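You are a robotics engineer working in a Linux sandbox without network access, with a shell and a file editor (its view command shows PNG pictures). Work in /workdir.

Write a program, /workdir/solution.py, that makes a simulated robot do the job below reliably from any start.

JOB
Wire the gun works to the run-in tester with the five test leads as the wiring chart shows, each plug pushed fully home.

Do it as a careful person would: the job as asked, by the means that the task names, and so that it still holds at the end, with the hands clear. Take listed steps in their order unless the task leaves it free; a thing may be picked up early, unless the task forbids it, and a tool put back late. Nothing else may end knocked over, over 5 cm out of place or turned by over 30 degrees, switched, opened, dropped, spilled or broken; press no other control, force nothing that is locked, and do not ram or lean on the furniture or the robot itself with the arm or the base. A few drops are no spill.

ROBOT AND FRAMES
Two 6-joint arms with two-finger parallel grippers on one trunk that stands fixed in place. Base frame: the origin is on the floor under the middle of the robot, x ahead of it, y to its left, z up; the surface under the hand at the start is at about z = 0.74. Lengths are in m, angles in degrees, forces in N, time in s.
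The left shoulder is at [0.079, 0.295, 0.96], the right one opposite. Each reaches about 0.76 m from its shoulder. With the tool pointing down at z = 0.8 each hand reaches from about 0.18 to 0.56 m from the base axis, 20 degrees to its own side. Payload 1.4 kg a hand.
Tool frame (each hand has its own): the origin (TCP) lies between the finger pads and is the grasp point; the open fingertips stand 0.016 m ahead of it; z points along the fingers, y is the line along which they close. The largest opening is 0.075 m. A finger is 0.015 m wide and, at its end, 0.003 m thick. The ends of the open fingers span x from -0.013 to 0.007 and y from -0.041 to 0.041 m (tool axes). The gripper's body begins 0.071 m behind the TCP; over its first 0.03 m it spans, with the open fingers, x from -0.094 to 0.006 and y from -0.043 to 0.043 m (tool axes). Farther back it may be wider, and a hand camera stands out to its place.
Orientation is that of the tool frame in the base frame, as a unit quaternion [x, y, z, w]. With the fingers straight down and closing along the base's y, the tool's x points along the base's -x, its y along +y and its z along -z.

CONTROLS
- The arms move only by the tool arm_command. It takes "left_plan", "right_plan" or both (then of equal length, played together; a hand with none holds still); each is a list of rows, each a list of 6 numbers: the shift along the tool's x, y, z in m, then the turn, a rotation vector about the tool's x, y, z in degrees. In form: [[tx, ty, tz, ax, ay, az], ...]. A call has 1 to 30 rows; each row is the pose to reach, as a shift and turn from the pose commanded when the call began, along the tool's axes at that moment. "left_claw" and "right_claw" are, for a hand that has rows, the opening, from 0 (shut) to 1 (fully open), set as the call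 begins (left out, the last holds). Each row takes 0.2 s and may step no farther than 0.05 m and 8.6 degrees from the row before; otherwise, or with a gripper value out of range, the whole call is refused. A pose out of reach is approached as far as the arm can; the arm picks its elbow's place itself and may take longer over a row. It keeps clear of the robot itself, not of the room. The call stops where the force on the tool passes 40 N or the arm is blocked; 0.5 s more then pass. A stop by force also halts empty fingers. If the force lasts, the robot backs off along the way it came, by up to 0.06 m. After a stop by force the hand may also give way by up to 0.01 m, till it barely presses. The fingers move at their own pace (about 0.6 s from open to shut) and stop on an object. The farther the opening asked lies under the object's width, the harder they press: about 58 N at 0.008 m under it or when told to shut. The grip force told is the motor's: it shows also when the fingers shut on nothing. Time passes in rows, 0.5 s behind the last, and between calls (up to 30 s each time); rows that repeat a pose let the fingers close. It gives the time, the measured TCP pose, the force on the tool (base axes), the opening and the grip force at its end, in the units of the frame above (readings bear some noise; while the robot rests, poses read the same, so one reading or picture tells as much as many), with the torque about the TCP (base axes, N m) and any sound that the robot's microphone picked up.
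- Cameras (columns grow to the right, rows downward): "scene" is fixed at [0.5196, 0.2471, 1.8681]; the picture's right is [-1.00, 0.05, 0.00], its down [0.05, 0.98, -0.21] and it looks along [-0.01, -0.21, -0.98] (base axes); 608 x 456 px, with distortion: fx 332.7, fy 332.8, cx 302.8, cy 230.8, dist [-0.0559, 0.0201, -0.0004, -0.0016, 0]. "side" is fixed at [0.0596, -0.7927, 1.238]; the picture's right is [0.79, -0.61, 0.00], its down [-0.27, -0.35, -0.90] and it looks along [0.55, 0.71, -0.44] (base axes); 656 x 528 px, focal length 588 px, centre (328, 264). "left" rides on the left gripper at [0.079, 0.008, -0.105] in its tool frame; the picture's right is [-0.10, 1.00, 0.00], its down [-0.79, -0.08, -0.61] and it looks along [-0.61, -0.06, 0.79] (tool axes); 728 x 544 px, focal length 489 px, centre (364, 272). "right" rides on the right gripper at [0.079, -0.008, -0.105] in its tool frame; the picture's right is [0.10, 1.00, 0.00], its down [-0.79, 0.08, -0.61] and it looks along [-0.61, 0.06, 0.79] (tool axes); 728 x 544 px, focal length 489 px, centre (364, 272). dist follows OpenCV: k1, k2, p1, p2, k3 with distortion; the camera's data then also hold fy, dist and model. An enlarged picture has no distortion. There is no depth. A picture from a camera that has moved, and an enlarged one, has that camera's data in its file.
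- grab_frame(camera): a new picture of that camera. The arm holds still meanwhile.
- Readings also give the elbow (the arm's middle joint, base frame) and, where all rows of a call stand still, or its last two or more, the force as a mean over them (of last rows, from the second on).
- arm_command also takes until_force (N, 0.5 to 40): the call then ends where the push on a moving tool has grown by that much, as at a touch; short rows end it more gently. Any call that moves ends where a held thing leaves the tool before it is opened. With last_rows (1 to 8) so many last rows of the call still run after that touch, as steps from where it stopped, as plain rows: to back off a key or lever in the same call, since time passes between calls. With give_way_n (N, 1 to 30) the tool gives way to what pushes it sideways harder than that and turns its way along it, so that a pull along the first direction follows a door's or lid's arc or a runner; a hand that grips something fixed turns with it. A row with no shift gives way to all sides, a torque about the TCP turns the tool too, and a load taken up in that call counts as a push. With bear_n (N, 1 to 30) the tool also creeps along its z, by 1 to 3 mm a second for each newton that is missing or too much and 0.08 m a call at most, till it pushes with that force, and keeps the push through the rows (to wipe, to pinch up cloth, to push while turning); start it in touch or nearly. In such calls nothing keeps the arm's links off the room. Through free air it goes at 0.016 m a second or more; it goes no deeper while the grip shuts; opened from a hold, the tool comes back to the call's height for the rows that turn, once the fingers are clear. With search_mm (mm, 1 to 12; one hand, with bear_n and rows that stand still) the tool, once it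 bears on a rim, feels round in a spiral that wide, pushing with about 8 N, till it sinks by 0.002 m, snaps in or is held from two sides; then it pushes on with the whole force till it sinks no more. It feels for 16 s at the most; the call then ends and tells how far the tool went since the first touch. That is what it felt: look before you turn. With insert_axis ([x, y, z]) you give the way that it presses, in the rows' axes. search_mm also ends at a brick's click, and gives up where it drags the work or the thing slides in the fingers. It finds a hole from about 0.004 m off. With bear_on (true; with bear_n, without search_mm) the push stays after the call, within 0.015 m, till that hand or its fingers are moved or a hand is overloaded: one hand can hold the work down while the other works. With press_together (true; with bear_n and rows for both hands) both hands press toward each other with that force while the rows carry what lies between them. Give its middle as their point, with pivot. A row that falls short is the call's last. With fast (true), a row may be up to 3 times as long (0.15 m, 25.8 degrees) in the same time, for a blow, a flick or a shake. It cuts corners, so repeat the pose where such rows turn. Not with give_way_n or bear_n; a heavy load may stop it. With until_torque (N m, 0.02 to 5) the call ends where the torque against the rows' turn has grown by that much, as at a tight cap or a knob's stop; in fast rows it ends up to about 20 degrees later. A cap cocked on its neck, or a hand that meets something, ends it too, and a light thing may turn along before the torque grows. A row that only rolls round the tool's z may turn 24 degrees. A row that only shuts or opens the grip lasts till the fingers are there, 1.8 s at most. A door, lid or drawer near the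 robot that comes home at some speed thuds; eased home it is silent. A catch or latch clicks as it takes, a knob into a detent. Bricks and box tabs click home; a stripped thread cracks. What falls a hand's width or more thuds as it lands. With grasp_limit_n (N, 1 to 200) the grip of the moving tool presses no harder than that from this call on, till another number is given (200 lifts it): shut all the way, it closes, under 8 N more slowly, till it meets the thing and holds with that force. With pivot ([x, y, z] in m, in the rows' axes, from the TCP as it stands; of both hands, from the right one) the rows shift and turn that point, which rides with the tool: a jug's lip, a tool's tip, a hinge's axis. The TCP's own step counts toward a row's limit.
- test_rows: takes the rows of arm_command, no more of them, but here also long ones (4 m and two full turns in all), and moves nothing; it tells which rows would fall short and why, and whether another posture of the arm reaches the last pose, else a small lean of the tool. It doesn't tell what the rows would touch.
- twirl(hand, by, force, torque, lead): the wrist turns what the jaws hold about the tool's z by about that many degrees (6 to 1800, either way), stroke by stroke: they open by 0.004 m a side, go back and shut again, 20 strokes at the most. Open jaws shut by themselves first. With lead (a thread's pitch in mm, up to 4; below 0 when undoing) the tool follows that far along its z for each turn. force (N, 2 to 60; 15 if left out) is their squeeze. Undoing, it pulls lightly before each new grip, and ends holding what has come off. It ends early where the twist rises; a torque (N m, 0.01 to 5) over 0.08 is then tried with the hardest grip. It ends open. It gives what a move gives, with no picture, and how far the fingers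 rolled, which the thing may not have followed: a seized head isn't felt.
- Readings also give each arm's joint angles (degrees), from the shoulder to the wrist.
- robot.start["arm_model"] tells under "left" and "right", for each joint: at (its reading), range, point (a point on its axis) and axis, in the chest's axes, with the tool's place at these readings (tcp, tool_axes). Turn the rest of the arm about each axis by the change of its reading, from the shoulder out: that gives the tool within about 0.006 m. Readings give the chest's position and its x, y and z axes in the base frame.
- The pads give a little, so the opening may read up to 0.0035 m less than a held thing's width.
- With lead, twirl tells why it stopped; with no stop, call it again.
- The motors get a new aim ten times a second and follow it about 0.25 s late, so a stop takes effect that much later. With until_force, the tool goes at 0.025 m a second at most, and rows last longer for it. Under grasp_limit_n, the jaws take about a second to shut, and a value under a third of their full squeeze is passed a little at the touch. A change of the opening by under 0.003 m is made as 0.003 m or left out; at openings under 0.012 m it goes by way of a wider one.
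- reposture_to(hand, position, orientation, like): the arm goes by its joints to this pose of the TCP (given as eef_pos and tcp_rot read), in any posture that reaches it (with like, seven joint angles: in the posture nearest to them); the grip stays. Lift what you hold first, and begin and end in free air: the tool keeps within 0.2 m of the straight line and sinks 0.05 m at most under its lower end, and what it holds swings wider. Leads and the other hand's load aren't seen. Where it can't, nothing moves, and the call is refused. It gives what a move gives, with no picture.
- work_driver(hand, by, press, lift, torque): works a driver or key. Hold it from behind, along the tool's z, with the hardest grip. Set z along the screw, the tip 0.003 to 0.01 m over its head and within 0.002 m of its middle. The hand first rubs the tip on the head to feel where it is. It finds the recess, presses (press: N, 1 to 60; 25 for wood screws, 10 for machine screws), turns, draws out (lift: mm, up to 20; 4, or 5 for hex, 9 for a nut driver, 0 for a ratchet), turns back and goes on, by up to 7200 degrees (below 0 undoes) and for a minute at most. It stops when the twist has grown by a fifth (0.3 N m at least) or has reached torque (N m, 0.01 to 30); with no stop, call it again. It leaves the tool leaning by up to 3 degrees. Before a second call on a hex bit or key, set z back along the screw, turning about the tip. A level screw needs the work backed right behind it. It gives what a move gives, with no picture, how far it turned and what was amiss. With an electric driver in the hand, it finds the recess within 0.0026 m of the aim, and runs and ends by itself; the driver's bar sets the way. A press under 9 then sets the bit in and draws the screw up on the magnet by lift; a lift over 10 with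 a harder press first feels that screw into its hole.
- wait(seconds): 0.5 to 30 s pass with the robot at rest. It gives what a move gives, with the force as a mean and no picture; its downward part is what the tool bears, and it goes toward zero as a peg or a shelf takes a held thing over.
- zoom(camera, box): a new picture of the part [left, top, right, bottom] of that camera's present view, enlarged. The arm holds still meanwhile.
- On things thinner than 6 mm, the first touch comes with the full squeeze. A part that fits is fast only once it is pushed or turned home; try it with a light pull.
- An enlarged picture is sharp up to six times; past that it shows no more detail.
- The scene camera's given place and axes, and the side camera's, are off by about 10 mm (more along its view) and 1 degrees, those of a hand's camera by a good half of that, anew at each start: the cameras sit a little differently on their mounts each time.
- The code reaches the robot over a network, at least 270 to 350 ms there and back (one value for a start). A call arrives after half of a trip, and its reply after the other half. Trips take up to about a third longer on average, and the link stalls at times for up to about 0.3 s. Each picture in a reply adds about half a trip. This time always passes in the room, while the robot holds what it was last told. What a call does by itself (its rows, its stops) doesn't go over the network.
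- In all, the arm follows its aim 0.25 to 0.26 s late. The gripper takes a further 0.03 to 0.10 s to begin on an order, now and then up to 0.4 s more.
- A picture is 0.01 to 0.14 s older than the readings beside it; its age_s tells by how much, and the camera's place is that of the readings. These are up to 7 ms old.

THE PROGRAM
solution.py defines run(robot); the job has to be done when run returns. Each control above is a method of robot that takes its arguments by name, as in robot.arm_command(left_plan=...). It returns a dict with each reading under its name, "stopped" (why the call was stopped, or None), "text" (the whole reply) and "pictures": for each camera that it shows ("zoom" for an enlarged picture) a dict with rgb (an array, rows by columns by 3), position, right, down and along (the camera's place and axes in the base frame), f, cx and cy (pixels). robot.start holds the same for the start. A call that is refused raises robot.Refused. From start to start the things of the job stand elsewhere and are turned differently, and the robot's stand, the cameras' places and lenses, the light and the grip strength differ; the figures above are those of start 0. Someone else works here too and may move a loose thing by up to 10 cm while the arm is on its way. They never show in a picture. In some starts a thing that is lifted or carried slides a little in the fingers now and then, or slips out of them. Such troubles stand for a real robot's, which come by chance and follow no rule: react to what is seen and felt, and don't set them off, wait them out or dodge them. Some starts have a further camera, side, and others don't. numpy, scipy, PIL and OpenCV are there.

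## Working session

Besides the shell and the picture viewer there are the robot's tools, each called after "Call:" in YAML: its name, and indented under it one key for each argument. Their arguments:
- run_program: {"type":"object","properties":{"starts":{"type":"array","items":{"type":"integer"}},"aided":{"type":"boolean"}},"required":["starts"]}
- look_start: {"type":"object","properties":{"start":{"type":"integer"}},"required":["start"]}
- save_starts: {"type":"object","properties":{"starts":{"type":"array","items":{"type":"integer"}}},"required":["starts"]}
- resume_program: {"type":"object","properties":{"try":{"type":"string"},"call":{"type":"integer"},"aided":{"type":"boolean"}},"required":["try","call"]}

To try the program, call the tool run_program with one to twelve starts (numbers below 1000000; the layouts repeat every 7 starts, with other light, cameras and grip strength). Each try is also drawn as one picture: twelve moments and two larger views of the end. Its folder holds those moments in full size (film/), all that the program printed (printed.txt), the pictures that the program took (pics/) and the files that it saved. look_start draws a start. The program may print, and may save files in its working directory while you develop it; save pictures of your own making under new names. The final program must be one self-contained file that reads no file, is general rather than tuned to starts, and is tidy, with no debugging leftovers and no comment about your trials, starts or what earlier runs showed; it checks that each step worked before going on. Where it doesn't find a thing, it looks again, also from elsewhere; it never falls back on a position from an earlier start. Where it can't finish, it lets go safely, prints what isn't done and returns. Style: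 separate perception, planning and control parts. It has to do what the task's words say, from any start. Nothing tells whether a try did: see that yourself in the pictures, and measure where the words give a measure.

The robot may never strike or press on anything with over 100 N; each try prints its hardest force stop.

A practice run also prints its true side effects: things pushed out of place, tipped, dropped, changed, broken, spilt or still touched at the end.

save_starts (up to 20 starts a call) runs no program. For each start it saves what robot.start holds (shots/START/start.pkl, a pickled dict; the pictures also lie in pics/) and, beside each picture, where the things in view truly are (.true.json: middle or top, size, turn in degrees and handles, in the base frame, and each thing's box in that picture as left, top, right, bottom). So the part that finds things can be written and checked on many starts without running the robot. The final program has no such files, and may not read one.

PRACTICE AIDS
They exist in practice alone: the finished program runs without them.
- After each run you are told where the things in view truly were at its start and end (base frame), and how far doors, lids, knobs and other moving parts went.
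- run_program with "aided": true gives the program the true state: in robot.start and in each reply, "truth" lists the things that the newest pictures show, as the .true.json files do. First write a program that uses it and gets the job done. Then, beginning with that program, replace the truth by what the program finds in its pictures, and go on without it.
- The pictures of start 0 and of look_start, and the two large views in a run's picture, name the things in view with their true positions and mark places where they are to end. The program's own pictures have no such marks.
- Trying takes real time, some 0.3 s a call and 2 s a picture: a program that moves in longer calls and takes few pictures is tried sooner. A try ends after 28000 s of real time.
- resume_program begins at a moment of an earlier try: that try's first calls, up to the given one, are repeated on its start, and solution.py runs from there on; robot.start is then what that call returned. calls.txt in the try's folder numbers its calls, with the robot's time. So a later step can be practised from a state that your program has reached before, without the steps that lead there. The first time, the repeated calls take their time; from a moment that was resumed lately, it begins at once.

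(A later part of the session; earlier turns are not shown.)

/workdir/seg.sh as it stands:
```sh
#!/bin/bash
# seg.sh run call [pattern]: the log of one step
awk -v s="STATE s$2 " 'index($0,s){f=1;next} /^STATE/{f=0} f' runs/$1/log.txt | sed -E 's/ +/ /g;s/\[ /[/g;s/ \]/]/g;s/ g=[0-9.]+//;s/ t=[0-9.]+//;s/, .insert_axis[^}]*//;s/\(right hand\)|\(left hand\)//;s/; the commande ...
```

View /workdir/tmp/a.png

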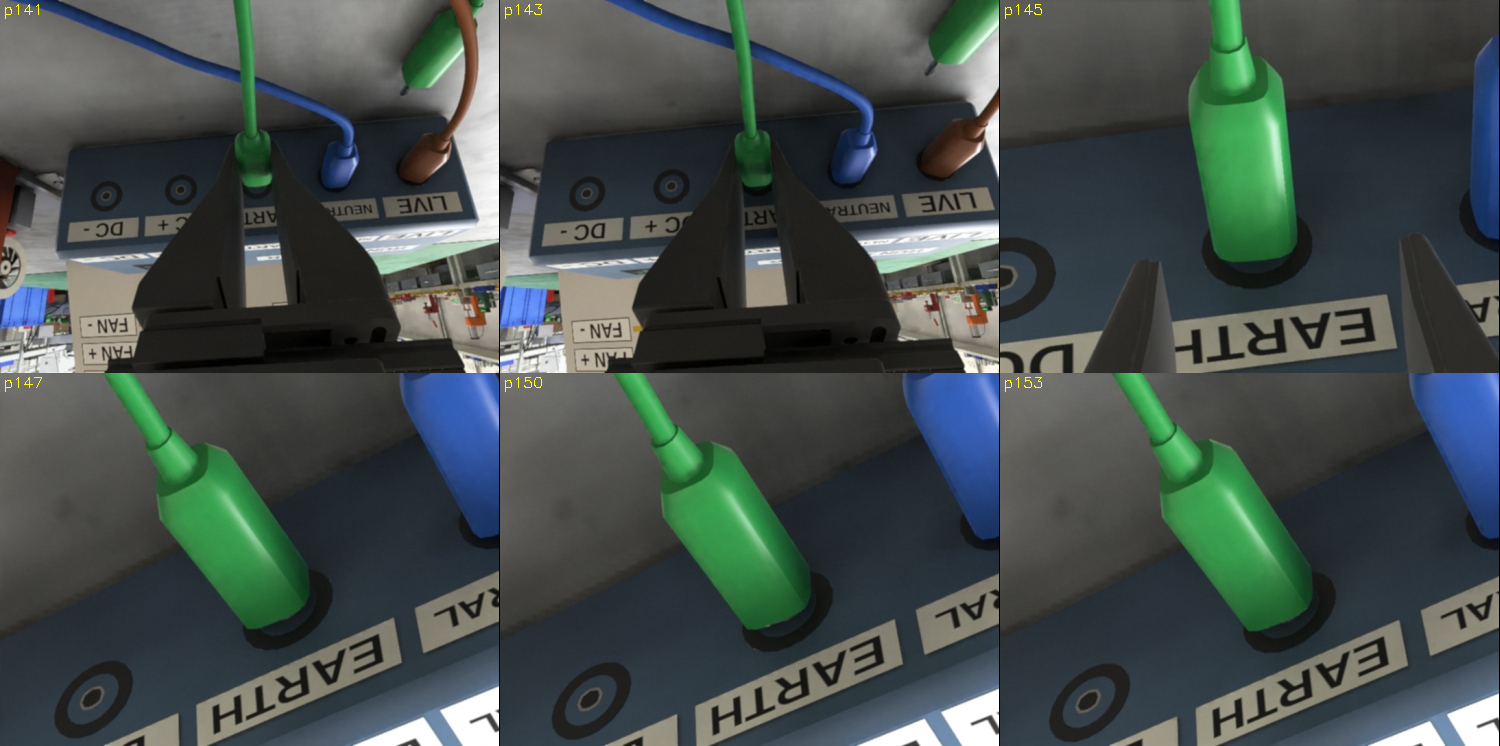

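```bash
cd /workdir && ./seg.sh 020_start6 273 'picture|> panel|PRINT' | head -8 | tr '\n' ';'; echo; ./seg.sh 020_start6 696 'picture|> panel|PRINT' | head -8| tr '\n' ';'; echo; ./seg.sh 020_start6 1337 'picture|> panel|PRINT' | head -8| tr '\n' ';'; echo; ./seg.sh 020_start4 426 'picture|> panel|PRINT' | head -14| tr '\n' ';'; echo; for s in 0 1 2 3 4 5 6; do grep -h '> panel' runs/020_start$s/log.txt | awk '{print $3}' | sort -n | head -14 | tr '\n' ' '; echo; done
```

```text
 c276 picture 99; c278 picture 100; c281 picture 101; c283 picture 102; c288 picture 103; > panel 164 [0.3 -0.2 -1.3 -0.2 0.1 -0.2]; c289 picture 104; c294 picture 105;
 c699 picture 231; c701 picture 232; c706 picture 233; c708 picture 234; c713 picture 235; > panel 123 [-0.3 1.4 -0.5 -0. 0.2 -0.1]; c714 picture 236; c719 picture 237;
 c1341 picture 425; c1343 picture 426; c1346 picture 427; c1348 picture 428; c1353 picture 429; > panel 59 [-1.4 -0.1 0.2 0. 0.1 -0.]; c1354 picture 430; c1371 picture 431;
 c429 picture 146; c431 picture 147; c434 picture 148; c436 picture 149; c441 picture 150; > panel 148 [-0.2 -0.7 0.1 -0.1 0. -0.1]; c442 picture 151; c447 picture 152; > panel 141 [-0.3 1.9 -1.2 0.2 0.4 0.2]; c458 picture 153; > panel 0 [0. 0. 0. 0. 0. 0.];PRINT Trying again, as the gun works cannot be made out.; c462 picture 154; c464 picture 155;
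58 82 82 103 113 123 128 129 134 134 135 136 146 154 
59 84 86 111 119 121 126 133 134 136 141 142 146 156 
91 95 103 111 111 127 127 142 146 147 155 157 159 163 
84 86 96 107 110 123 123 123 125 127 128 136 143 152 
0 74 76 86 92 109 113 117 123 124 129 129 140 141 
73 102 111 119 121 130 131 136 141 149 153 156 169 176 
12 13 13 14 14 15 17 17 18 19 23 26 37 39 
```

```bash
cd /workdir && wc -l src/*.py dev.py && cat build.sh && cat src/j_skills.py
```

```text
  214 src/a_geometry.py
  249 src/b_panels.py
  159 src/c_plugs.py
   88 src/d_calib.py
  174 src/e_bench.py
  199 src/g_plan.py
  193 src/h_arm.py
   87 src/i_survey.py
  269 src/j_skills.py
  176 src/k_job.py
   98 dev.py
 1906 total
#!/bin/bash
cd /workdir; cat src/*.py > core.py

# =============================================================================
# Control: handling a plug
# =============================================================================

FLAT_GAPS = (0.0105, 0.0145)        # the fingers' opening on a plug's sides
EDGE_GAPS = (0.0105, 0.0190)        # and on one that lies rolled onto an edge
FIRST_PUSH = 7.0
SNAG_FORCE = 14.0
PIN_TIP = pose(PIN_LENGTH * X)
AIM_OFFSETS = ((0, 0), (0, 0), (0, 0.0015), (0.0015, 0), (-0.0015, 0), (0, -0.0015))


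def note(*words):
    pass


def sight_plug(arm, bench, colour, plug):
    """The lying plug's pose from a new look, which shows whether it is still there."""
    middle = apply(plug, PLUG_MIDDLE)
    places = bench.places(PLUG_RADIUS)
    row, column = np.rint((middle[:2] - PLACES[0, 0]) / CELL).astype(int)
    nearby = places[max(row - 35, 0):row + 36, max(column - 35, 0):column + 36]
    for _, seen in distinct_plugs(find_plugs(bench.screen(arm.look()), colour, nearby), 0.5):
        if np.linalg.norm(apply(seen, PLUG_MIDDLE) - middle) < 0.025:
            return seen
    raise Setback(f"the {colour} plug is no longer where it was")


def zoom_on_plug(arm, colour, guesses, doubt):
    """A plug's pose, close to one of the guesses, from an enlarged picture."""
    camera = View(arm.frame, arm.pose @ arm.model.mount, 1.0)
    extent = np.ptp(camera.project(PLUG_BODY, guesses[0]), axis=0).max()
    view = arm.look(apply(guesses[0], PLUG_MIDDLE), max(1.35 * extent + 70, 170))
    seen, agreeing = max((fit_plug([view], colour, guess, doubt) for guess in guesses), key=lambda fit: fit[1])
    note("zoom", round(agreeing, 2), pose_error(inverse(guesses[0]) @ seen, np.eye(4)))
    if agreeing < 0.22:
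        raise Setback(f"the {colour} plug cannot be made out")
    return seen


def locate_socket(arm, bench, colour, kind):
    """A socket's pose as the hand's camera sees it now."""
    known = bench.panels[kind]
    panel, agreeing = fit_panel(arm.look(), kind, known, 0.004, 0.02)
    note("panel", agreeing, pose_error(panel, known))
    if agreeing < 50:
        raise Setback(f"the {kind} cannot be made out")
    return panel @ inverse(known) @ bench.socket(colour, kind)


def measure_gap(arm, bench, colour, kind):
    """How far a plug stands out from its socket; None where the camera sees no plug there."""
    socket = locate_socket(arm, bench, colour, kind)
    view = arm.look(apply(socket, PLUG_MIDDLE), 200)
    evidence = plug_evidence(view, colour)
    plugs = [rolled(socket @ pose(-gap * X), roll) for gap in np.arange(0, 0.012, 0.002) for roll in range(-45, 45, 15)]
    rough = max(plugs, key=lambda plug: plug_match(view, evidence, plug))
    plug, share = fit_plug([view], colour, rough, (0.003, 0.0003, 0.0003, 0.2, 0.02, 0.02))
    note("gap", 0, round(share, 2), round(plug_match(view, evidence, plug), 2), pose_error(inverse(socket) @ plug, np.eye(4)))
    return -(inverse(socket) @ plug)[0, 3] if share > 0.3 else None


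class Handling:
    """One hand's work on one plug.

    While the plug is held, `hold` is its pose in the tool's frame, leaving out its `roll` about the pin.
    """

    def __init__(self, arm, bench, colour):
        self.arm, self.bench, self.colour = arm, bench, colour
        self.hold = self.origin = None
        self.roll, self.carried = 0.0, False

    @property
    def plug(self):
        return self.arm.pose @ self.hold

    def tool(self, plug):
        """The tool's pose that has the held plug at this pose."""
        return plug @ inverse(self.hold)

    def holds_plug(self):
        least, most = EDGE_GAPS if abs(self.roll) > 15 else FLAT_GAPS
        return least < self.arm.gap < most

    def check_hold(self):
        if not self.holds_plug():
            raise Setback(f"the {self.colour} plug is not properly between the fingers")

    def take(self, plug, grip):
        """Comes down on a lying plug, looking again on the way, and shuts the fingers on it."""
        arm = self.arm
        arm.travel(shifted(level(plug) @ grip.tool, HOVER * Z), opening=0.05)
        plug = sight_plug(arm, self.bench, self.colour, plug)
        if not can_take(self.bench, arm, plug, grip, 0.002):
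            raise Setback(f"the {self.colour} plug has moved out of reach")
        arm.move(shifted(level(plug) @ grip.tool, 0.025 * Z), opening=GRASP_OPENING)
        plug = zoom_on_plug(arm, self.colour, [rolled(plug, roll) for roll in (0, 22, -22, 45)],
                            (0.004, 0.004, 0.002, 0.15, 0.03, 0.05))
        arm.steer(shifted(level(plug) @ grip.tool, 0.007 * Z))
        arm.settle(level(plug) @ grip.tool, 0.0022)
        if grip is PLUGGING_GRIP:
            plug = zoom_on_plug(arm, self.colour, [plug], (0.002, 0.002, 0.001, 0.1, 0.02, 0.03))
            arm.settle(level(plug) @ grip.tool, 0.0028)
        self.origin = level(plug)
        self.grasp(plug, grip)

    def pinch(self, stretch, grip):
        """Comes down on a stretch of the lead and shuts the fingers on it, their tips on the bench."""
        arm = self.arm
        arm.travel(shifted(stretch @ grip.tool, HOVER * Z), opening=0.05)
        self.bench.forget()
        self.bench.absorb(arm.look())
        points = PLACES[self.bench.lead(self.colour)]
        seen = lead_stretch(points, apply(stretch, PLUG_MIDDLE)[:2], self.bench.height) if len(points) else None
        if seen is None:
            raise Setback(f"the {self.colour} lead is no longer where it was")
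        stretch = shifted(stretch, apply(seen, PLUG_MIDDLE) - apply(stretch, PLUG_MIDDLE))
        arm.move(shifted(stretch @ grip.tool, 0.02 * Z), opening=0.022)
        arm.steer(shifted(stretch @ grip.tool, 0.005 * Z))
        arm.steer(shifted(stretch @ grip.tool, -0.003 * Z))
        arm.set_fingers(0.0)
        self.hold, self.origin = inverse(grip.tool), stretch

    def grasp(self, plug, grip):
        """Shuts the fingers, which centre the plug and, unless they meet its edges, square it."""
        self.arm.set_fingers(0.0)
        off = pose_error(inverse(self.arm.pose @ inverse(grip.tool)) @ plug, np.eye(4))
        note("grasp", off)
        self.hold = inverse(grip.tool) @ small_pose(off * [1, 0, 1, 0, 1, 0])
        self.roll = np.degrees(off[3])
        self.check_hold()

    def drag(self, poses):
        """Lifts the plug a little and draws it through these poses, unless its lead gets caught."""
        self.arm.move(shifted(self.arm.pose, DRAG_RISE * Z), *map(self.tool, poses), speed=0.2, until_force=SNAG_FORCE)

    def put_down(self):
        """Lays the plug on the bench below and leaves it there."""
        lying = level(self.plug)
        lying[2, 3] = self.origin[2, 3] + 0.001
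        self.arm.move(self.tool(shifted(lying, 0.015 * Z)))
        self.arm.steer(self.tool(lying))
        self.arm.settle(self.tool(lying), 0.003, 1)
        self.let_go(HOVER * Z)
        return lying

    def let_go(self, way):
        self.hold = None
        self.arm.set_fingers(GRASP_OPENING)
        self.arm.move(shifted(self.arm.pose, way))

    def plug_in(self, kind):
        """Carries the plug round to its socket, guides the pin in and pushes it home."""
        arm = self.arm
        home, _ = plugging_pose(arm, self.bench.socket(self.colour, kind))
        self.measure_hold()
        self.carried = True
        arm.travel(self.tool(shifted(home @ pose(-0.06 * X), 0.012 * Z)))
        self.check_hold()
        arm.move(self.tool(shifted(home @ pose(-0.036 * X), 0.006 * Z)))
        for offset in AIM_OFFSETS:
            self.approach(home, 0.015)
            self.check_hold()
            home = self.measure_home(kind, home)
            self.measure_hold()
            if self.enter(kind, shifted(home, [0, *offset])):
                self.press_home(home)
                return
        raise Setback(f"the {self.colour} plug would not go into the {kind}")

    def measure_hold(self):
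        """Looks how the plug sits in the fingers."""
        rolls, roll_doubt = ((0.0,), 0.01) if self.arm.gap < FLAT_GAPS[1] else ((self.roll, 25, 45, -25), 0.1)
        seen = zoom_on_plug(self.arm, self.colour, [rolled(self.plug, roll) for roll in rolls],
                            (0.001, 0.0005, 0.001, roll_doubt, 0.02, 0.01))
        self.roll = np.degrees(pose_error(inverse(self.plug) @ seen, np.eye(4))[3])
        self.hold = inverse(self.arm.pose) @ rolled(seen, -self.roll)

    def measure_home(self, kind, home):
        """The plug's place in its socket as the hand's camera sees it now."""
        return pose(locate_socket(self.arm, self.bench, self.colour, kind)[:3, 3], home[:3, :3])

    def tip_error(self, home):
        """Where the pin's tip is from the socket's mouth, and how it is turned."""
        return pose_error(self.plug @ PIN_TIP, home)

    def approach(self, home, distance):
        """Steps to this distance from the socket; gives how far aside the tip then is.

        The tip keeps to the camera's line of sight, along which a wrong distance does no harm.
        """
        axis, sight = home[:3, 0], home[:3, 3] - (self.arm.pose @ self.arm.model.mount)[:3, 3]
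        sight /= sight @ axis
        self.arm.steer(self.tool(shifted(home, -distance * (sight if distance > 0 else axis)) @ inverse(PIN_TIP)))
        error = self.tip_error(home)[:3]
        note("tip", self.tip_error(home))
        return np.linalg.norm(error - (error @ axis) * sight)

    def enter(self, kind, home):
        """Puts the pin into its socket and tries it with a light push; True where it went in.

        The joints stick in very short steps, so a poor approach is begun again, not corrected.
        """
        arm, axis = self.arm, home[:3, 0]
        for runs_left in (3, 2, 1, 0):
            self.approach(home, 0.009)
            if self.approach(home, 0.003) < 0.0013 or not runs_left:
                break
            self.approach(home, 0.022)
            self.approach(home, 0.015)
        self.approach(home, -0.003)
        arm.sounds = ""
        arm.push(apply(self.hold, PIN_LENGTH * X), FIRST_PUSH * axis)
        error = self.tip_error(self.measure_home(kind, home))
        note("entered", error)
        if error[:3] @ axis > 0.0025:
            return True
        arm.relax()
        arm.steer(shifted(arm.pose, -0.022 * axis))
        return False

    def press_home(self, home, pushing=FIRST_PUSH):
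        """Pushes harder and harder until the plug snaps in, then lets go of it."""
        arm, axis = self.arm, home[:3, 0]
        for force in np.linspace(13.0, HARDEST_PUSH, 4):
            free = arm.push(apply(self.hold, PIN_LENGTH * X), (force - pushing) * axis, pace=1.0, rest=3,
                            bear_n=float(force), insert_axis=(arm.commanded[:3, :3].T @ axis).tolist())
            pushing = force if free else 0.0
            note("pressed", force, arm.sounds, self.tip_error(home))
            if "snap" in arm.sounds:
                break
        self.hold = None
        if free:
            arm.relax()
            arm.ease_off()
        arm.set_fingers(GRASP_OPENING)
        if free:
            arm.ease_off()
        arm.move(shifted(arm.pose, 0.05 * Z - 0.025 * axis))
        arm.commanded = arm.read

    def push_again(self, kind, gap):
        """Takes hold of a plug that stands out of its socket and pushes it home."""
        arm = self.arm
        home, _ = plugging_pose(arm, self.bench.socket(self.colour, kind))
        arm.travel(shifted(home @ pose(-(gap + 0.02) * X) @ PLUGGING_GRIP.tool, 0.035 * Z), opening=GRASP_OPENING)
        home = self.measure_home(kind, home)
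        plug = home @ pose(-gap * X)
        arm.steer(shifted(plug @ PLUGGING_GRIP.tool, 0.012 * Z - 0.008 * X))
        arm.settle(plug @ PLUGGING_GRIP.tool, 0.002)
        self.grasp(rolled(plug, 45), PLUGGING_GRIP)
        arm.sounds = ""
        self.press_home(home, 0.0)

    def give_up(self):
        """Lays down a plug that is still held, a carried one where it was taken from."""
        arm = self.arm
        arm.relax()
        held = self.hold is not None and self.origin is not None
        if held and self.carried and arm.gap > FLAT_GAPS[0]:
            arm.move(self.tool(self.plug @ pose(-0.03 * X)))
            arm.travel(self.tool(shifted(self.origin, DRAG_RISE * Z)))
            self.put_down()
        elif held and not self.carried and self.plug[2, 3] > self.origin[2, 3] + 0.008:
            self.put_down()
        else:
            self.let_go(0.04 * Z - (0.02 * X if self.carried or self.origin is None else 0.0))
```

```bash
cd /workdir && cat src/k_job.py && cat dev.py
```

```text
# =============================================================================
# Control: the job
# =============================================================================

MOST_STEPS = 9              # for one plug at a go
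MOST_ROUNDS = 4
HOME_GAP = 0.002
SOCKET_VIEWS = ((0, 15), (25, 25), (-25, 25))       # heading from the arm's bearing, tilt


class Job:
    def __init__(self, arms, bench):
        self.arms, self.bench = arms, bench
        self.active = None
        self.tried = []

    def use(self, arm):
        """Parks the other arm, so that this one has the bench to itself."""
        if self.active not in (None, arm):
            park(self.active)
        self.active = arm
        return arm

    def look_round(self, poses=SCAN_POSES):
        """Scans, one by one, the halves of the bench that have not been seen since something moved."""
        for arm in sorted(self.arms.values(), key=lambda arm: arm is not self.active):
            if (arm.hand, poses) not in self.bench.scanned:
                scan(self.use(arm), self.bench, poses)
                yield

    def glance(self, plug):
        """Looks at a plug that the active hand has just laid down."""
        arm, middle = self.active, apply(plug, PLUG_MIDDLE)
        bearing = arm.kinematics.bearing(middle)
        for heading, distance in product((np.clip(bearing, -30, 30), bearing), (0.28, 0.24)):
            target = arm.viewpoint(middle, tool_rotation(heading, 0), distance, 170)
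            if arm.kinematics.reaches(target):
                arm.travel(target, opening=FULL_OPENING)
                self.bench.absorb(arm.look())
                return

    @contextmanager
    def handling(self, arm, colour):
        """A piece of work on a lead, which leaves things tidy where it goes wrong."""
        handling = Handling(self.use(arm), self.bench, colour)
        try:
            yield handling
        except Setback as setback:
            print(f"Trying again, as {setback}.")
            self.bench.forget()
            handling.give_up()

    def is_new(self, step, place, most=2):
        """Whether this kind of step is still worth a try at this place."""
        return sum(kind == step and np.linalg.norm(place[:2, 3] - at[:2, 3]) < 0.014 for kind, at in self.tried) < most

    def plug_in(self, colour, arm, plug, kind):
        self.tried.append(("plug in", plug))
        with self.handling(arm, colour) as handling:
            handling.take(plug, PLUGGING_GRIP)
            self.bench.forget()
            handling.plug_in(kind)
            self.bench.seated.add((colour, kind))
            gap = measure_gap(arm, self.bench, colour, kind)
            if gap is None or gap > HOME_GAP:
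                self.make_sure(colour, kind)

    def drag(self, colour, arm, plug, grip, poses):
        self.tried.append(("drag", plug))
        with self.handling(arm, colour) as handling:
            handling.take(plug, grip)
            self.bench.forget()
            handling.drag(poses)
            handling.check_hold()
            self.glance(handling.put_down())

    def pull(self, colour, arm, stretch, grip, poses):
        self.tried.append(("pull", stretch))
        with self.handling(arm, colour) as handling:
            handling.pinch(stretch, grip)
            self.bench.forget()
            handling.drag(poses)
            handling.put_down()

    def inspect(self, colour, kind):
        """How far a plug stands out from its socket; None where no view shows it there."""
        arm = self.use(next(arm for hand, arm in self.arms.items() if OWN_PANEL[hand] == kind))
        middle = apply(self.bench.socket(colour, kind), PLUG_MIDDLE)
        for heading, tilt in SOCKET_VIEWS:
            rotation = tool_rotation(np.clip(arm.kinematics.bearing(middle), -30, 30) + heading, tilt)
            target = arm.viewpoint(middle, rotation, 0.22, 150)
            if arm.kinematics.reaches(target):
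                arm.travel(target, opening=FULL_OPENING)
                gap = measure_gap(arm, self.bench, colour, kind)
                if gap is not None:
                    return gap
        return None

    def make_sure(self, colour, kind):
        """Looks whether a plug is fully home, and pushes it again if it stands out."""
        for pushes_left in (2, 1, 0):
            gap = self.inspect(colour, kind)
            if gap is None:
                self.bench.seated.discard((colour, kind))
                self.bench.forget()
                return False
            if gap < HOME_GAP or not pushes_left:
                return gap < HOME_GAP
            with self.handling(able_arms(self.arms.values(), self.bench.socket(colour, kind))[0], colour) as handling:
                handling.push_again(kind, gap)

    def advance(self, colour, kind):
        """Takes the next step toward a socket, looking round as far as it takes to find one."""
        bench, arms = self.bench, list(self.arms.values())
        socket = bench.socket(colour, kind)
        takers = able_arms(arms, socket)
        for _ in chain([None], self.look_round(), self.look_round(SEARCH_POSES)):
            plugs = [plug for _, plug in bench.loose_plugs(colour)]
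            if plan := plan_plugging(bench, colour, [plug for plug in plugs if self.is_new("plug in", plug)], takers):
                return self.plug_in(colour, *plan, kind)
            draggable = [plug for plug in plugs if self.is_new("drag", plug) and bench.scanned]
            if plan := plan_drag(bench, colour, draggable, socket, arms, takers):
                return self.drag(colour, *plan)
            if plugs and len(bench.scanned) > 1:
                break
        for plug in [*plugs, None]:
            stretches = [place for place in bench.free_stretches(colour, plug) if self.is_new("pull", place[0], 1)]
            if plan := plan_pull(bench, colour, plug, stretches, arms):
                return self.pull(colour, *plan)
        raise Unfinished(f"no plug of the {colour} lead can be taken")

    def connect(self, colour):
        """Plugs in both ends of a lead."""
        while self.bench.open_ends(colour):
            kind = first_end(self.bench, colour)
            for _ in range(MOST_STEPS):
                self.advance(colour, kind)
                if (colour, kind) in self.bench.seated:
                    break
            else:
                raise Unfinished(f"the {colour} lead would not go into the {kind}")

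    def connect_all(self):
        """Gives each lead with an open end one go."""
        bench = self.bench
        waiting = [colour for colour in bench.wiring if bench.open_ends(colour)]
        while waiting:
            begun = [colour for colour in waiting if bench.anchors(colour)]
            if not begun:
                list(self.look_round())
            colour = choose_lead(bench, begun or waiting)
            waiting.remove(colour)
            try:
                self.connect(colour)
            except Unfinished as reason:
                print(f"Left for later, as {reason}.")

    def wire(self):
        """Works and checks in rounds; gives the (colour, panel) of the plugs that are not home."""
        bench = self.bench
        undone = ends = [(colour, kind) for kind in bench.panels for colour in
                         sorted(bench.wiring, key=lambda colour: bench.wiring[colour][kind])]
        for _ in range(MOST_ROUNDS):
            self.tried.clear()
            try:
                self.connect_all()
                undone = [end for end in ends if not (end in bench.seated and self.make_sure(*end))]
            except Setback as setback:
                print(f"Beginning anew, as {setback}.")
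                bench.forget()
                self.active.withdraw()
            if not undone:
                break
        return undone
"""Development harness: logs calls, stores shots, saves and restores state."""
import pickle,os,time,re,traceback
import core
from core import *
np.set_printoptions(precision=4,suppress=True,linewidth=200)
MM=np.array([1e3,1e3,1e3,57.3,57.3,57.3])
_log=None
def log(*a):
    global _log
    if _log is None:_log=open('log.txt','w')
    print(*a,file=_log,flush=True)
def load(f): return pickle.load(open(f,'rb'))
class Rec:
    def __init__(s,r,start=None):
        s.r=r;s.start=start or r.start;s.Refused=r.Refused;s.n=0;s.last=r.start;s.pics=0;s.truth=None
    def __getattr__(s,name):
        def call(**kw):
            s.n+=1;rep=getattr(s.r,name)(**kw)
            if 'time_s' in rep and 'left_eef_pos' in rep: s.last=rep
            if rep.get('truth'): s.truth=rep['truth']
            return rep
        return call
_play=Arm.play
def play(s,commands,opening=None,**o):
    ok=_play(s,commands,opening,**o);r=s.robot.last;P=s.pose;e=pose_error(s.read,commands[-1])*MM
    log(f"  c{s.robot.n} t={r['time_s']} {s.hand[0]} n={len(commands)} {P[:3,3]} {tool_angles(P[:3,:3]).round(1)} e={e.round(1)} F={s.force} gap={s.gap} g={r[s.hand+'_grip_force']} {o or ''}"+('' if ok else ' || '+str(r['stopped']))+''.join(' || '+l for l in r['text'].split('\n') if re.search('sound|click|thud|heard|went since|short',l)))
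    return ok
Arm.play=play
_shoot=Arm.shoot
def shoot(s,*a):
    shot=_shoot(s,*a);k=s.robot.pics;s.robot.pics+=1
    pickle.dump(dict(shot=shot,camera=s.model.camera(shot),tool=s.pose,mount=s.model.mount,balance=s.balance,truth=getattr(s.robot,'truth',None)),open(f'p{k:03d}.pkl','wb'))
    cv2.imwrite(f'p{k:03d}.jpg',shot.picture['rgb'][:,:,::-1]);log(f'  c{s.robot.n} picture {k}')
    return shot
Arm.shoot=shoot
def fixed(rec,cam,point=None,w=200):
    if point is None: p=rec.grab_frame(camera=cam)['pictures'][cam]
    else:
        p=rec.start['pictures'][cam];u,v=View(p,reported_camera(p),1).project(point);H,W=p['rgb'].shape[:2];h=w*H/W
        u=np.clip(u,w/2,W-w/2);v=np.clip(v,h/2,H-h/2);p=rec.zoom(camera=cam,box=[int(u-w/2),int(v-h/2),int(u+w/2),int(v+h/2)])['pictures']['zoom']
    k=rec.pics;rec.pics+=1;cv2.imwrite(f'p{k:03d}.jpg',p['rgb'][:,:,::-1]);log(f'  c{rec.n} picture {k} {cam}')
def save(name,rec,arms,**more):
    st={h:{k:v for k,v in vars(a).items() if k!='robot'} for h,a in arms.items()}
    pickle.dump((rec.n,rec.start,st,more),open(name+'.state','wb'));log(f'STATE {name} at call {rec.n}')
def restore(robot,f):
    n,start,st,more=load(f);rec=Rec(robot,start);rec.n=n;arms={}
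    for h in HANDS:
        a=arms[h]=Arm.__new__(Arm);a.effort=np.zeros(6);a.sounds='';a.frame=start['pictures'][h];vars(a).update(st[h]);a.robot=rec
    return rec,arms,more
def vload(f):
    d=load(f);return View(d['shot'].picture,d['camera'],d['balance']),d
WIRING={c:{'tester':t,'gun works':g} for c,t,g in (('brown',0,1),('blue',1,0),('green',2,3),('red',3,4),('yellow',4,2))}
PAL=np.array([(0,0,0),(150,150,150),(230,230,230),(30,70,130),(255,60,0),(0,170,0),(0,0,255),(0,220,255)],np.uint8)
def draw_bench(b,f,plugs=True,paths=()):
    im=PAL[b.cells+3].copy();im[b.top==0]//=3;im=cv2.resize(im,None,fx=1.5,fy=1.5,interpolation=cv2.INTER_NEAREST)
    px=lambda p:tuple(np.int32((np.asarray(p)[:2]-PLACES[0,0])/CELL*1.5)[::-1].tolist())
    for (n,c),L in list(b.found.items()):
        if n==0:
            for s,P in list(b.loose_plugs(c)) if plugs else []: cv2.arrowedLine(im,px(apply(P,[-.03,0,0])),px(apply(P,[.03,0,0])),(255,0,255),1,cv2.LINE_AA)
    for path in paths:
        for a,c in zip(path,path[1:]): cv2.arrowedLine(im,px(a),px(c),(255,255,0),1,cv2.LINE_AA,0,.08)
    cv2.imwrite(f,im[::-1,::-1][60:460,40:-40])
class FakeRobot:
    def __init__(s): s.start={};s.Refused=Exception
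def offline(run,name='scan',pics=None):
    import glob
    rec,arms,m=restore(FakeRobot(),f'{run}/{name}.state');b=Bench(m['panels'],WIRING)
    for f in sorted(glob.glob(f'{run}/p*.pkl'))[-10:] if pics is None else [f'{run}/p{k:03d}.pkl' for k in pics]:
        v,d=vload(f)
        for part in gripper_parts(d['shot'].gap)[:-1]: v.hide(part,d['tool'])
        v.hidden=cv2.dilate(v.hidden,np.ones((3,3)));b.absorb(v)
    b.outline_top()
    return arms,b
def fmt(w):
    return (np.asarray(w)*MM).round(1) if isinstance(w,np.ndarray) and w.shape==(6,) else w
core.note=lambda *w:log('    >',*map(fmt,w))
core.print=lambda *w:(log('PRINT',*w),print(*w))
def hook(name):
    f=getattr(Job,name)
    def g(s,colour,arm,plug,*a):
        rec=arm.robot;tag=f's{rec.n}'
        save(tag,rec,s.arms,panels=s.bench.panels,seated=s.bench.seated,top=s.bench.top,active=s.active and s.active.hand)
        log('STEP',name,colour,arm.hand,plug[:2,3],round(yaw_of(plug[:,0])),*((a[0].reverse,a[0].tilt,'->',a[1][-1][:2,3],[round(yaw_of(P[:,0])) for P in a[1]]) if name!='plug_in' else a),'t',rec.last['time_s'])
        draw_bench(s.bench,f'map{rec.n:04d}{name[:4]}.png',True,[[plug[:3,3]]+[P[:3,3] for P in a[1]]] if name!='plug_in' else ())
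        if rec.n>rec.limit: raise KeyboardInterrupt
        return f(s,colour,arm,plug,*a)
    setattr(Job,name,g)
hook('plug_in');hook('drag');hook('pull')
def main(robot,state=None,limit=5000):
    try:
        if state:
            rec,arms,m=restore(robot,state);b=Bench(m['panels'],WIRING);b.seated=m.get('seated',set());b.top=m.get('top',b.top)
        else:
            rec=Rec(robot);arms={h:Arm(rec,h) for h in HANDS};m={};b=Bench(survey(arms),WIRING);save('survey',rec,arms,panels=b.panels)
        rec.limit=limit;job=Job(arms,b);job.active=arms.get(m.get('active'));undone=job.wire()
        if job.active: park(job.active)
        log('END',undone)
    except BaseException: log(traceback.format_exc())
```

```bash
cd /workdir && cat src/a_geometry.py src/h_arm.py
```

```text
"""Wires the gun works to the run-in tester with the five test leads."""

from contextlib import contextmanager
from functools import cached_property
from itertools import chain, product

import cv2
import numpy as np
from scipy import ndimage
from scipy.optimize import least_squares
from scipy.spatial.transform import Rotation

# =============================================================================
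# Geometry
# =============================================================================

X, Y, Z = np.eye(3)
TOOL_DOWN = np.diag([-1.0, 1.0, -1.0])


def pose(position=(0, 0, 0), rotation=np.eye(3)):
    result = np.eye(4)
    result[:3, :3] = rotation
    result[:3, 3] = position
    return result


def inverse(frame):
    return pose(-frame[:3, :3].T @ frame[:3, 3], frame[:3, :3].T)


def apply(frame, points):
    return np.asarray(points, float) @ frame[:3, :3].T + frame[:3, 3]


def shifted(frame, offset):
    """The frame moved by an offset given in base axes."""
    return pose(frame[:3, 3] + offset, frame[:3, :3])


def turn(vector):
    return cv2.Rodrigues(np.asarray(vector, float))[0]


def turn_vector(rotation):
    return Rotation.from_matrix(rotation).as_rotvec()


def small_pose(values):
    """A pose from a shift and a rotation vector."""
    return pose(values[:3], turn(values[3:6]))


def pose_error(frame, reference):
    """Shift and rotation vector, in base axes, from the reference to the frame."""
    return np.r_[frame[:3, 3] - reference[:3, 3],
                 turn_vector(frame[:3, :3] @ reference[:3, :3].T)]


def yawed(degrees):
    return turn(np.radians(degrees) * Z)


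def rolled(frame, degrees):
    """The frame turned about its own x axis."""
    return frame @ pose(rotation=turn(np.radians(degrees) * X))


def yaw_of(direction):
    return np.degrees(np.arctan2(direction[1], direction[0]))


def level(frame):
    """The frame with only its turn about the vertical left."""
    return pose(frame[:3, 3], yawed(yaw_of(frame[:, 0])))


def wrap(degrees):
    return (degrees + 180.0) % 360.0 - 180.0


def unit(vector):
    return vector / np.linalg.norm(vector, axis=-1, keepdims=True)


def box_corners(low, high):
    """A box's corners, indexed by their side along x, y and z."""
    return np.stack(np.meshgrid(*zip(low, high), indexing="ij"), -1)


def lattice(corners, counts):
    """Points spread evenly through the solid that eight corners span."""
    shares = [np.linspace([1.0, 0.0], [0.0, 1.0], count) for count in counts]
    return np.einsum("ai,bj,ck,ijkx->abcx", *shares, corners).reshape(-1, 3)


def box_distance(points, frame, low, high):
    """How far points lie outside a box; negative inside it."""
    local = apply(inverse(frame), points)
    beyond = np.maximum(np.subtract(low, local), local - high)
    return np.linalg.norm(np.maximum(beyond, 0), axis=-1) + np.minimum(beyond.max(-1), 0)


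def tool_rotation(heading, tilt=0.0, lean=0.0):
    """The camera faces the heading, the fingers tilt toward it and lean about it."""
    return Rotation.from_euler("ZXY", [heading, lean, -tilt], degrees=True).as_matrix() @ TOOL_DOWN


def tool_angles(rotation):
    heading, lean, pitch = Rotation.from_matrix(rotation @ TOOL_DOWN).as_euler("ZXY", degrees=True)
    return np.array([heading, -pitch, lean])


def line(start, end, speed):
    """Poses for rows along a straight line that eases in and out."""
    angles = tool_angles(start[:3, :3])
    swing = tool_angles(end[:3, :3]) - angles
    shift = end[:3, 3] - start[:3, 3]
    rows = max(np.linalg.norm(shift) / (0.2 * speed), np.abs(swing).sum() / 8.0)
    pace = np.ones(int(np.ceil(rows)) + 1)
    pace[[0, -1]] = 0.5
    return [pose(start[:3, 3] + share * shift, tool_rotation(*(angles + share * swing)))
            for share in np.cumsum(pace) / pace.sum()]


# A finger's sections: z, front x and thickness.
FINGER_SECTIONS = ((0.015, -0.007, 0.003), (-0.009, -0.030, 0.008), (-0.031, -0.050, 0.016),
                   (-0.041, -0.062, 0.021), (-0.055, -0.094, 0.027), (-0.08, -0.094, 0.033))
HAND_BOXES = (((-0.094, -0.047, -0.101), (0.012, 0.047, -0.062)),           # body, wrist, camera
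              ((-0.075, -0.035, -0.180), (0.012, 0.035, -0.101)),
              ((0.010, -0.026, -0.130), (0.100, 0.026, -0.095)))


def gripper_parts(gap):
    """The hand's convex parts as points in the tool's frame, its camera last."""
    parts = []
    for side in (-1, 1):
        for sections in zip(FINGER_SECTIONS, FINGER_SECTIONS[1:]):
            corners = [[[(x, side * (gap / 2 + y), z) for y in (0, thickness)] for x in (front, 0.006)]
                       for z, front, thickness in sections]
            parts.append(lattice(np.array(corners), (4, 6, 2)))
    return parts + [lattice(box_corners(*box), (6, 6, 4)) for box in HAND_BOXES]


class Kinematics:
    """One arm's joints, from the robot's own arm model."""

    def __init__(self, model, chest):
        self.used = [i for i, axis in enumerate(model["axis"]) if np.linalg.norm(axis) > 0.5]
        self.home = np.array(model["at"])[self.used]
        self.limits = np.array(model["range"])[self.used]
        self.axes = unit(np.array(model["axis"])[self.used]) @ chest[:3, :3].T
        self.points = apply(chest, np.array(model["point"])[self.used])
        tool_axes = Rotation.from_matrix(np.array(model["tool_axes"]).T).as_matrix()
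        self.tool = chest @ pose(model["tcp"], tool_axes)

    def chain(self, joints):
        """The tool's pose with every joint's axis and a point on it."""
        frame, axes, points = np.eye(4), [], []
        for axis, point, angle in zip(self.axes, self.points, np.radians(joints - self.home)):
            axes.append(frame[:3, :3] @ axis)
            points.append(apply(frame, point))
            rotation = turn(axis * angle)
            frame = frame @ pose(point - rotation @ point, rotation)
        return frame @ self.tool, np.array(axes), np.array(points)

    def jacobian(self, joints, point=(0, 0, 0)):
        """Shift and turn, per radian of each joint, of a point given in the tool's frame."""
        tool, axes, points = self.chain(joints)
        return np.c_[np.cross(axes, apply(tool, point) - points), axes].T

    def bearing(self, points):
        """The direction, in degrees, in which points lie from the shoulder."""
        return yaw_of((np.asarray(points)[..., :2] - self.points[0, :2]).T)

    def solve(self, target, seed=None):
        """Joint angles for a pose, whatever their limits, or None out of reach."""
        joints = np.array([self.bearing(target[:3, 3]), 30, 90, 50, 90, 0] if seed is None else seed)
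        weights = np.array([1, 1, 1, 0.2, 0.2, 0.2])
        for _ in range(30):
            tool, axes, points = self.chain(joints)
            error = pose_error(target, tool) * weights
            if np.linalg.norm(error) < 1e-4:
                joints[5] = wrap(joints[5])
                return joints
            jacobian = np.c_[np.cross(axes, tool[:3, 3] - points), axes].T * weights[:, None]
            change = np.linalg.solve(jacobian.T @ jacobian + 1e-5 * np.eye(6), jacobian.T @ error)
            joints = joints + np.degrees(change * min(1.0, 0.5 / np.abs(change).max()))
            joints[2] = max(joints[2], 20.0)
        return None

    def room(self, joints):
        """Degrees left to the nearest joint limit or to a stretched elbow."""
        if joints is None:
            return -90.0
        to_limits = np.minimum(joints - self.limits[:, 0], self.limits[:, 1] - joints)
        return min(to_limits.min(), joints[2] - 35.0)

    def reaches(self, target, margin=4.0):
        return self.room(self.solve(target)) > margin

    def follows(self, frames, joints, least_room):
        """Whether the arm can go through these poses, starting from these joint angles."""
        for frame in frames:
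            joints = self.solve(frame, joints)
            if self.room(joints) < least_room:
                return False
        return True

    def sweep(self, start, end):
        """Poses for rows that turn all joints evenly from one set of angles to another."""
        count = int(np.abs(end - start).sum() / 7.0) + 2
        return [self.chain(start + (end - start) * share)[0] for share in np.arange(1, count + 1) / count]


# =============================================================================
# Control: one arm
# =============================================================================

TRAVEL_HEIGHT = 0.86


class Setback(Exception):
    """A step that went wrong; a new look and a new plan may mend it."""


class Arm:
    """One arm: its readings, corrected by its model, and straight moves to true poses."""

    def __init__(self, robot, hand):
        start = robot.start
        chest = pose(start["chest position"],
                     Rotation.from_matrix(np.array(start["chest axes"]).T).as_matrix())
        self.robot, self.hand = robot, hand
        self.side = 1 if hand == "left" else -1
        self.kinematics = Kinematics(start["arm_model"][hand], chest)
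        self.joints, self.swing, self.effort = self.kinematics.home, 0.0, np.zeros(6)
        self.note(start)
        self.commanded = self.read
        camera = reported_camera(start["pictures"][hand])
        self.model = HandModel(self.kinematics, inverse(self.read) @ camera)
        self.frame = start["pictures"][hand]
        self.balance = np.ones(3)
        self.sounds = ""

    def note(self, reply):
        def reading(name):
            return np.array(reply[f"{self.hand}_{name}"], float)

        joints = reading("joint angles")[self.kinematics.used]
        self.swing = float(np.clip(self.swing + (joints[0] - self.joints[0]) / 0.25, -1, 1))
        self.joints = joints
        self.read = pose(reading("eef_pos"), Rotation.from_quat(reading("tcp_rot")).as_matrix())
        self.gap = float(reading("finger_gap"))
        self.force = reading("wrist_force")

    @property
    def pose(self):
        """Where the tool truly is."""
        return self.model.correction(self.joints, self.swing, self.effort) @ self.read

    def play(self, commands, opening=None, **options):
        """Commands these poses one after another; False where the robot stopped on the way."""
        if opening is not None:
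            options[f"{self.hand}_claw"] = float(np.clip(opening / FULL_OPENING, 0, 1))
        for first in range(0, len(commands), 20):
            part = commands[first:first + 20]
            steps = [inverse(self.commanded) @ command for command in part]
            rows = [np.r_[step[:3, 3], np.degrees(turn_vector(step[:3, :3]))].tolist() for step in steps]
            reply = self.robot.arm_command(**{f"{self.hand}_plan": rows}, **options)
            self.note(reply)
            self.sounds += "".join(line for line in reply["text"].splitlines() if line.startswith("heard"))
            self.commanded = part[-1]
            if reply["stopped"]:
                self.commanded, self.effort = self.read, np.zeros(6)
                return False
        return True

    def path(self, targets, speed):
        """Commands that go through true poses, straight if the joints allow; None out of reach."""
        kinematics, commands = self.kinematics, [self.commanded]
        joints = kinematics.solve(self.commanded, self.joints)
        joints = self.joints if joints is None else joints
        least_room = min(0.0, kinematics.room(joints) - 3.0)
        for target in targets:
            end = kinematics.solve(target)
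            if end is not None:
                target = inverse(self.model.correction(end)) @ target
                end = kinematics.solve(target, end)
            if kinematics.room(end) < least_room:
                return None
            leg = line(commands[-1], target, speed)
            if not kinematics.follows(leg, joints, least_room):
                leg = kinematics.sweep(joints, end)
                if min(frame[2, 3] for frame in leg) < min(commands[-1][2, 3], target[2, 3]) - 0.012:
                    return None
            commands, joints = commands + leg, end
        return commands[1:] + commands[-1:]

    def move(self, *targets, speed=0.22, opening=None, **options):
        commands = self.path(targets, speed)
        if commands is None:
            raise Setback(f"the {self.hand} hand cannot reach its goal")
        if not self.play(commands, opening, **options):
            raise Setback(f"the {self.hand} hand was stopped on its way")
        if np.linalg.norm(pose_error(self.read, self.commanded) * [1, 1, 1, 0.5, 0.5, 0.5]) > 0.01:
            self.commanded = self.read      # the robot has changed its command by itself

    def raised(self, frame, height=TRAVEL_HEIGHT):
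        """The pose over a frame at a height, tilted if that is what it takes to get there."""
        over = shifted(frame, max(height - frame[2, 3], 0.0) * Z)
        options = [pose(over[:3, 3], tool_rotation(*(tool_angles(over[:3, :3]) + tilt * Y)))
                   for tilt in (0, -10, 10, -20, 20)]
        return next((option for option in options if self.kinematics.reaches(option, 2.0)), over)

    def travel(self, target, opening=None):
        """Goes up, over and down to a pose, by way of an easy posture if need be."""
        start = [self.raised(self.pose)] if self.pose[2, 3] < TRAVEL_HEIGHT - 0.005 else []
        end = [self.raised(target), target] if target[2, 3] < TRAVEL_HEIGHT - 0.005 else [target]
        middle = ((start or [self.pose])[0][:3, 3] + end[0][:3, 3]) / 2
        easy = pose(middle, tool_rotation(self.kinematics.bearing(middle)))
        self.move(*(start + end if self.path(start + end, 0.22) else start + [easy] + end), opening=opening)

    def steer(self, target, share=1.0):
        """Turns the joints by just what lies between the tool and a true pose nearby."""
        tool = self.kinematics.chain(self.joints)[0]
        joints = self.kinematics.solve(tool @ inverse(self.pose) @ target, self.joints)
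        if joints is None or not self.shift_aim(share * (joints - self.joints)):
            raise Setback(f"the {self.hand} hand is held back")

    def push(self, point, force, **options):
        """Adds to the force with which a point of the tool pushes.

        The joints are springs, so each is aimed ahead by just what the force will bend it.
        """
        effort = self.kinematics.jacobian(self.joints, point)[:3].T @ force
        self.effort = self.effort + effort
        return self.shift_aim(np.degrees(effort / JOINT_STIFFNESS), **options)

    def shift_aim(self, step, pace=3.0, rest=1, **options):
        """Changes the joints' aim by a step, at a pace in degrees a row."""
        def tool(joints):
            return self.kinematics.chain(joints)[0]

        aim = self.kinematics.solve(tool(self.joints) @ inverse(self.read) @ self.commanded, self.joints)
        if aim is None:
            raise Setback(f"the {self.hand} arm is at the end of its reach")
        base = self.commanded @ inverse(tool(aim))
        rows = int(np.abs(step).max() / pace) + 2
        commands = [base @ tool(aim + step * share) for share in np.arange(1, rows + 1) / rows]
        return self.play(commands + commands[-1:] * rest, **options)

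    def relax(self):
        """Takes back the push."""
        effort, self.effort = self.effort, np.zeros(6)
        if effort.any():
            self.shift_aim(-np.degrees(effort / JOINT_STIFFNESS))

    def ease_off(self):
        """Takes back the way by which the robot has crept ahead of the commands while it bore on."""
        wanted = self.commanded
        self.commanded = pose(self.read[:3, 3], wanted[:3, :3])
        if np.linalg.norm(wanted[:3, 3] - self.read[:3, 3]) > 0.003:
            self.play(line(self.commanded, wanted, 0.1))

    def settle(self, target, tolerance=0.001, rounds=3):
        """Works off what friction and sag leave between the tool and a target."""
        for number in range(rounds):
            if np.linalg.norm(target[:3, 3] - self.pose[:3, 3]) < tolerance:
                break
            self.steer(target, 0.8 if number else 1.0)

    def set_fingers(self, opening):
        return self.play([self.commanded] * 2, opening)

    def withdraw(self):
        """Lets go of whatever is held and rises clear of the bench."""
        self.relax()
        self.set_fingers(max(self.gap, GRASP_OPENING))
        self.move(self.raised(self.pose))

    def shoot(self, point=None, width=180):
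        """A picture, or an enlarged one of so many pixels round a point."""
        if point is None:
            return Shot(self, self.robot.grab_frame(camera=self.hand)["pictures"][self.hand])
        whole = np.array(self.frame["rgb"].shape[1::-1])
        size = whole * width / whole[0]
        middle = View(self.frame, self.pose @ self.model.mount, 1.0).project(point)
        corner = np.clip(middle - size / 2, 0, whole - size)
        reply = self.robot.zoom(camera=self.hand, box=[int(edge) for edge in (*corner, *(corner + size))])
        return Shot(self, reply["pictures"]["zoom"])

    def view(self, shot):
        return View(shot.picture, self.model.camera(shot), self.balance)

    def look(self, point=None, width=180):
        """A view in which the hand itself is hidden."""
        view = self.view(self.shoot(point, width))
        for part in gripper_parts(self.gap)[:-1]:
            view.hide(part, self.pose)
        view.hidden = cv2.dilate(view.hidden, np.ones((3, 3)), iterations=round(view.focal / 400))
        return view

    def viewpoint(self, point, rotation, distance, row=140.0):
        """The tool pose that has a point at this distance and row, midway across the picture."""
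        sight = self.model.mount[:3, :3] @ unit(np.array([0.0, row - self.frame["cy"], self.frame["f"]]))
        return pose(point - rotation @ (self.model.mount[:3, 3] + distance * sight), rotation)
```

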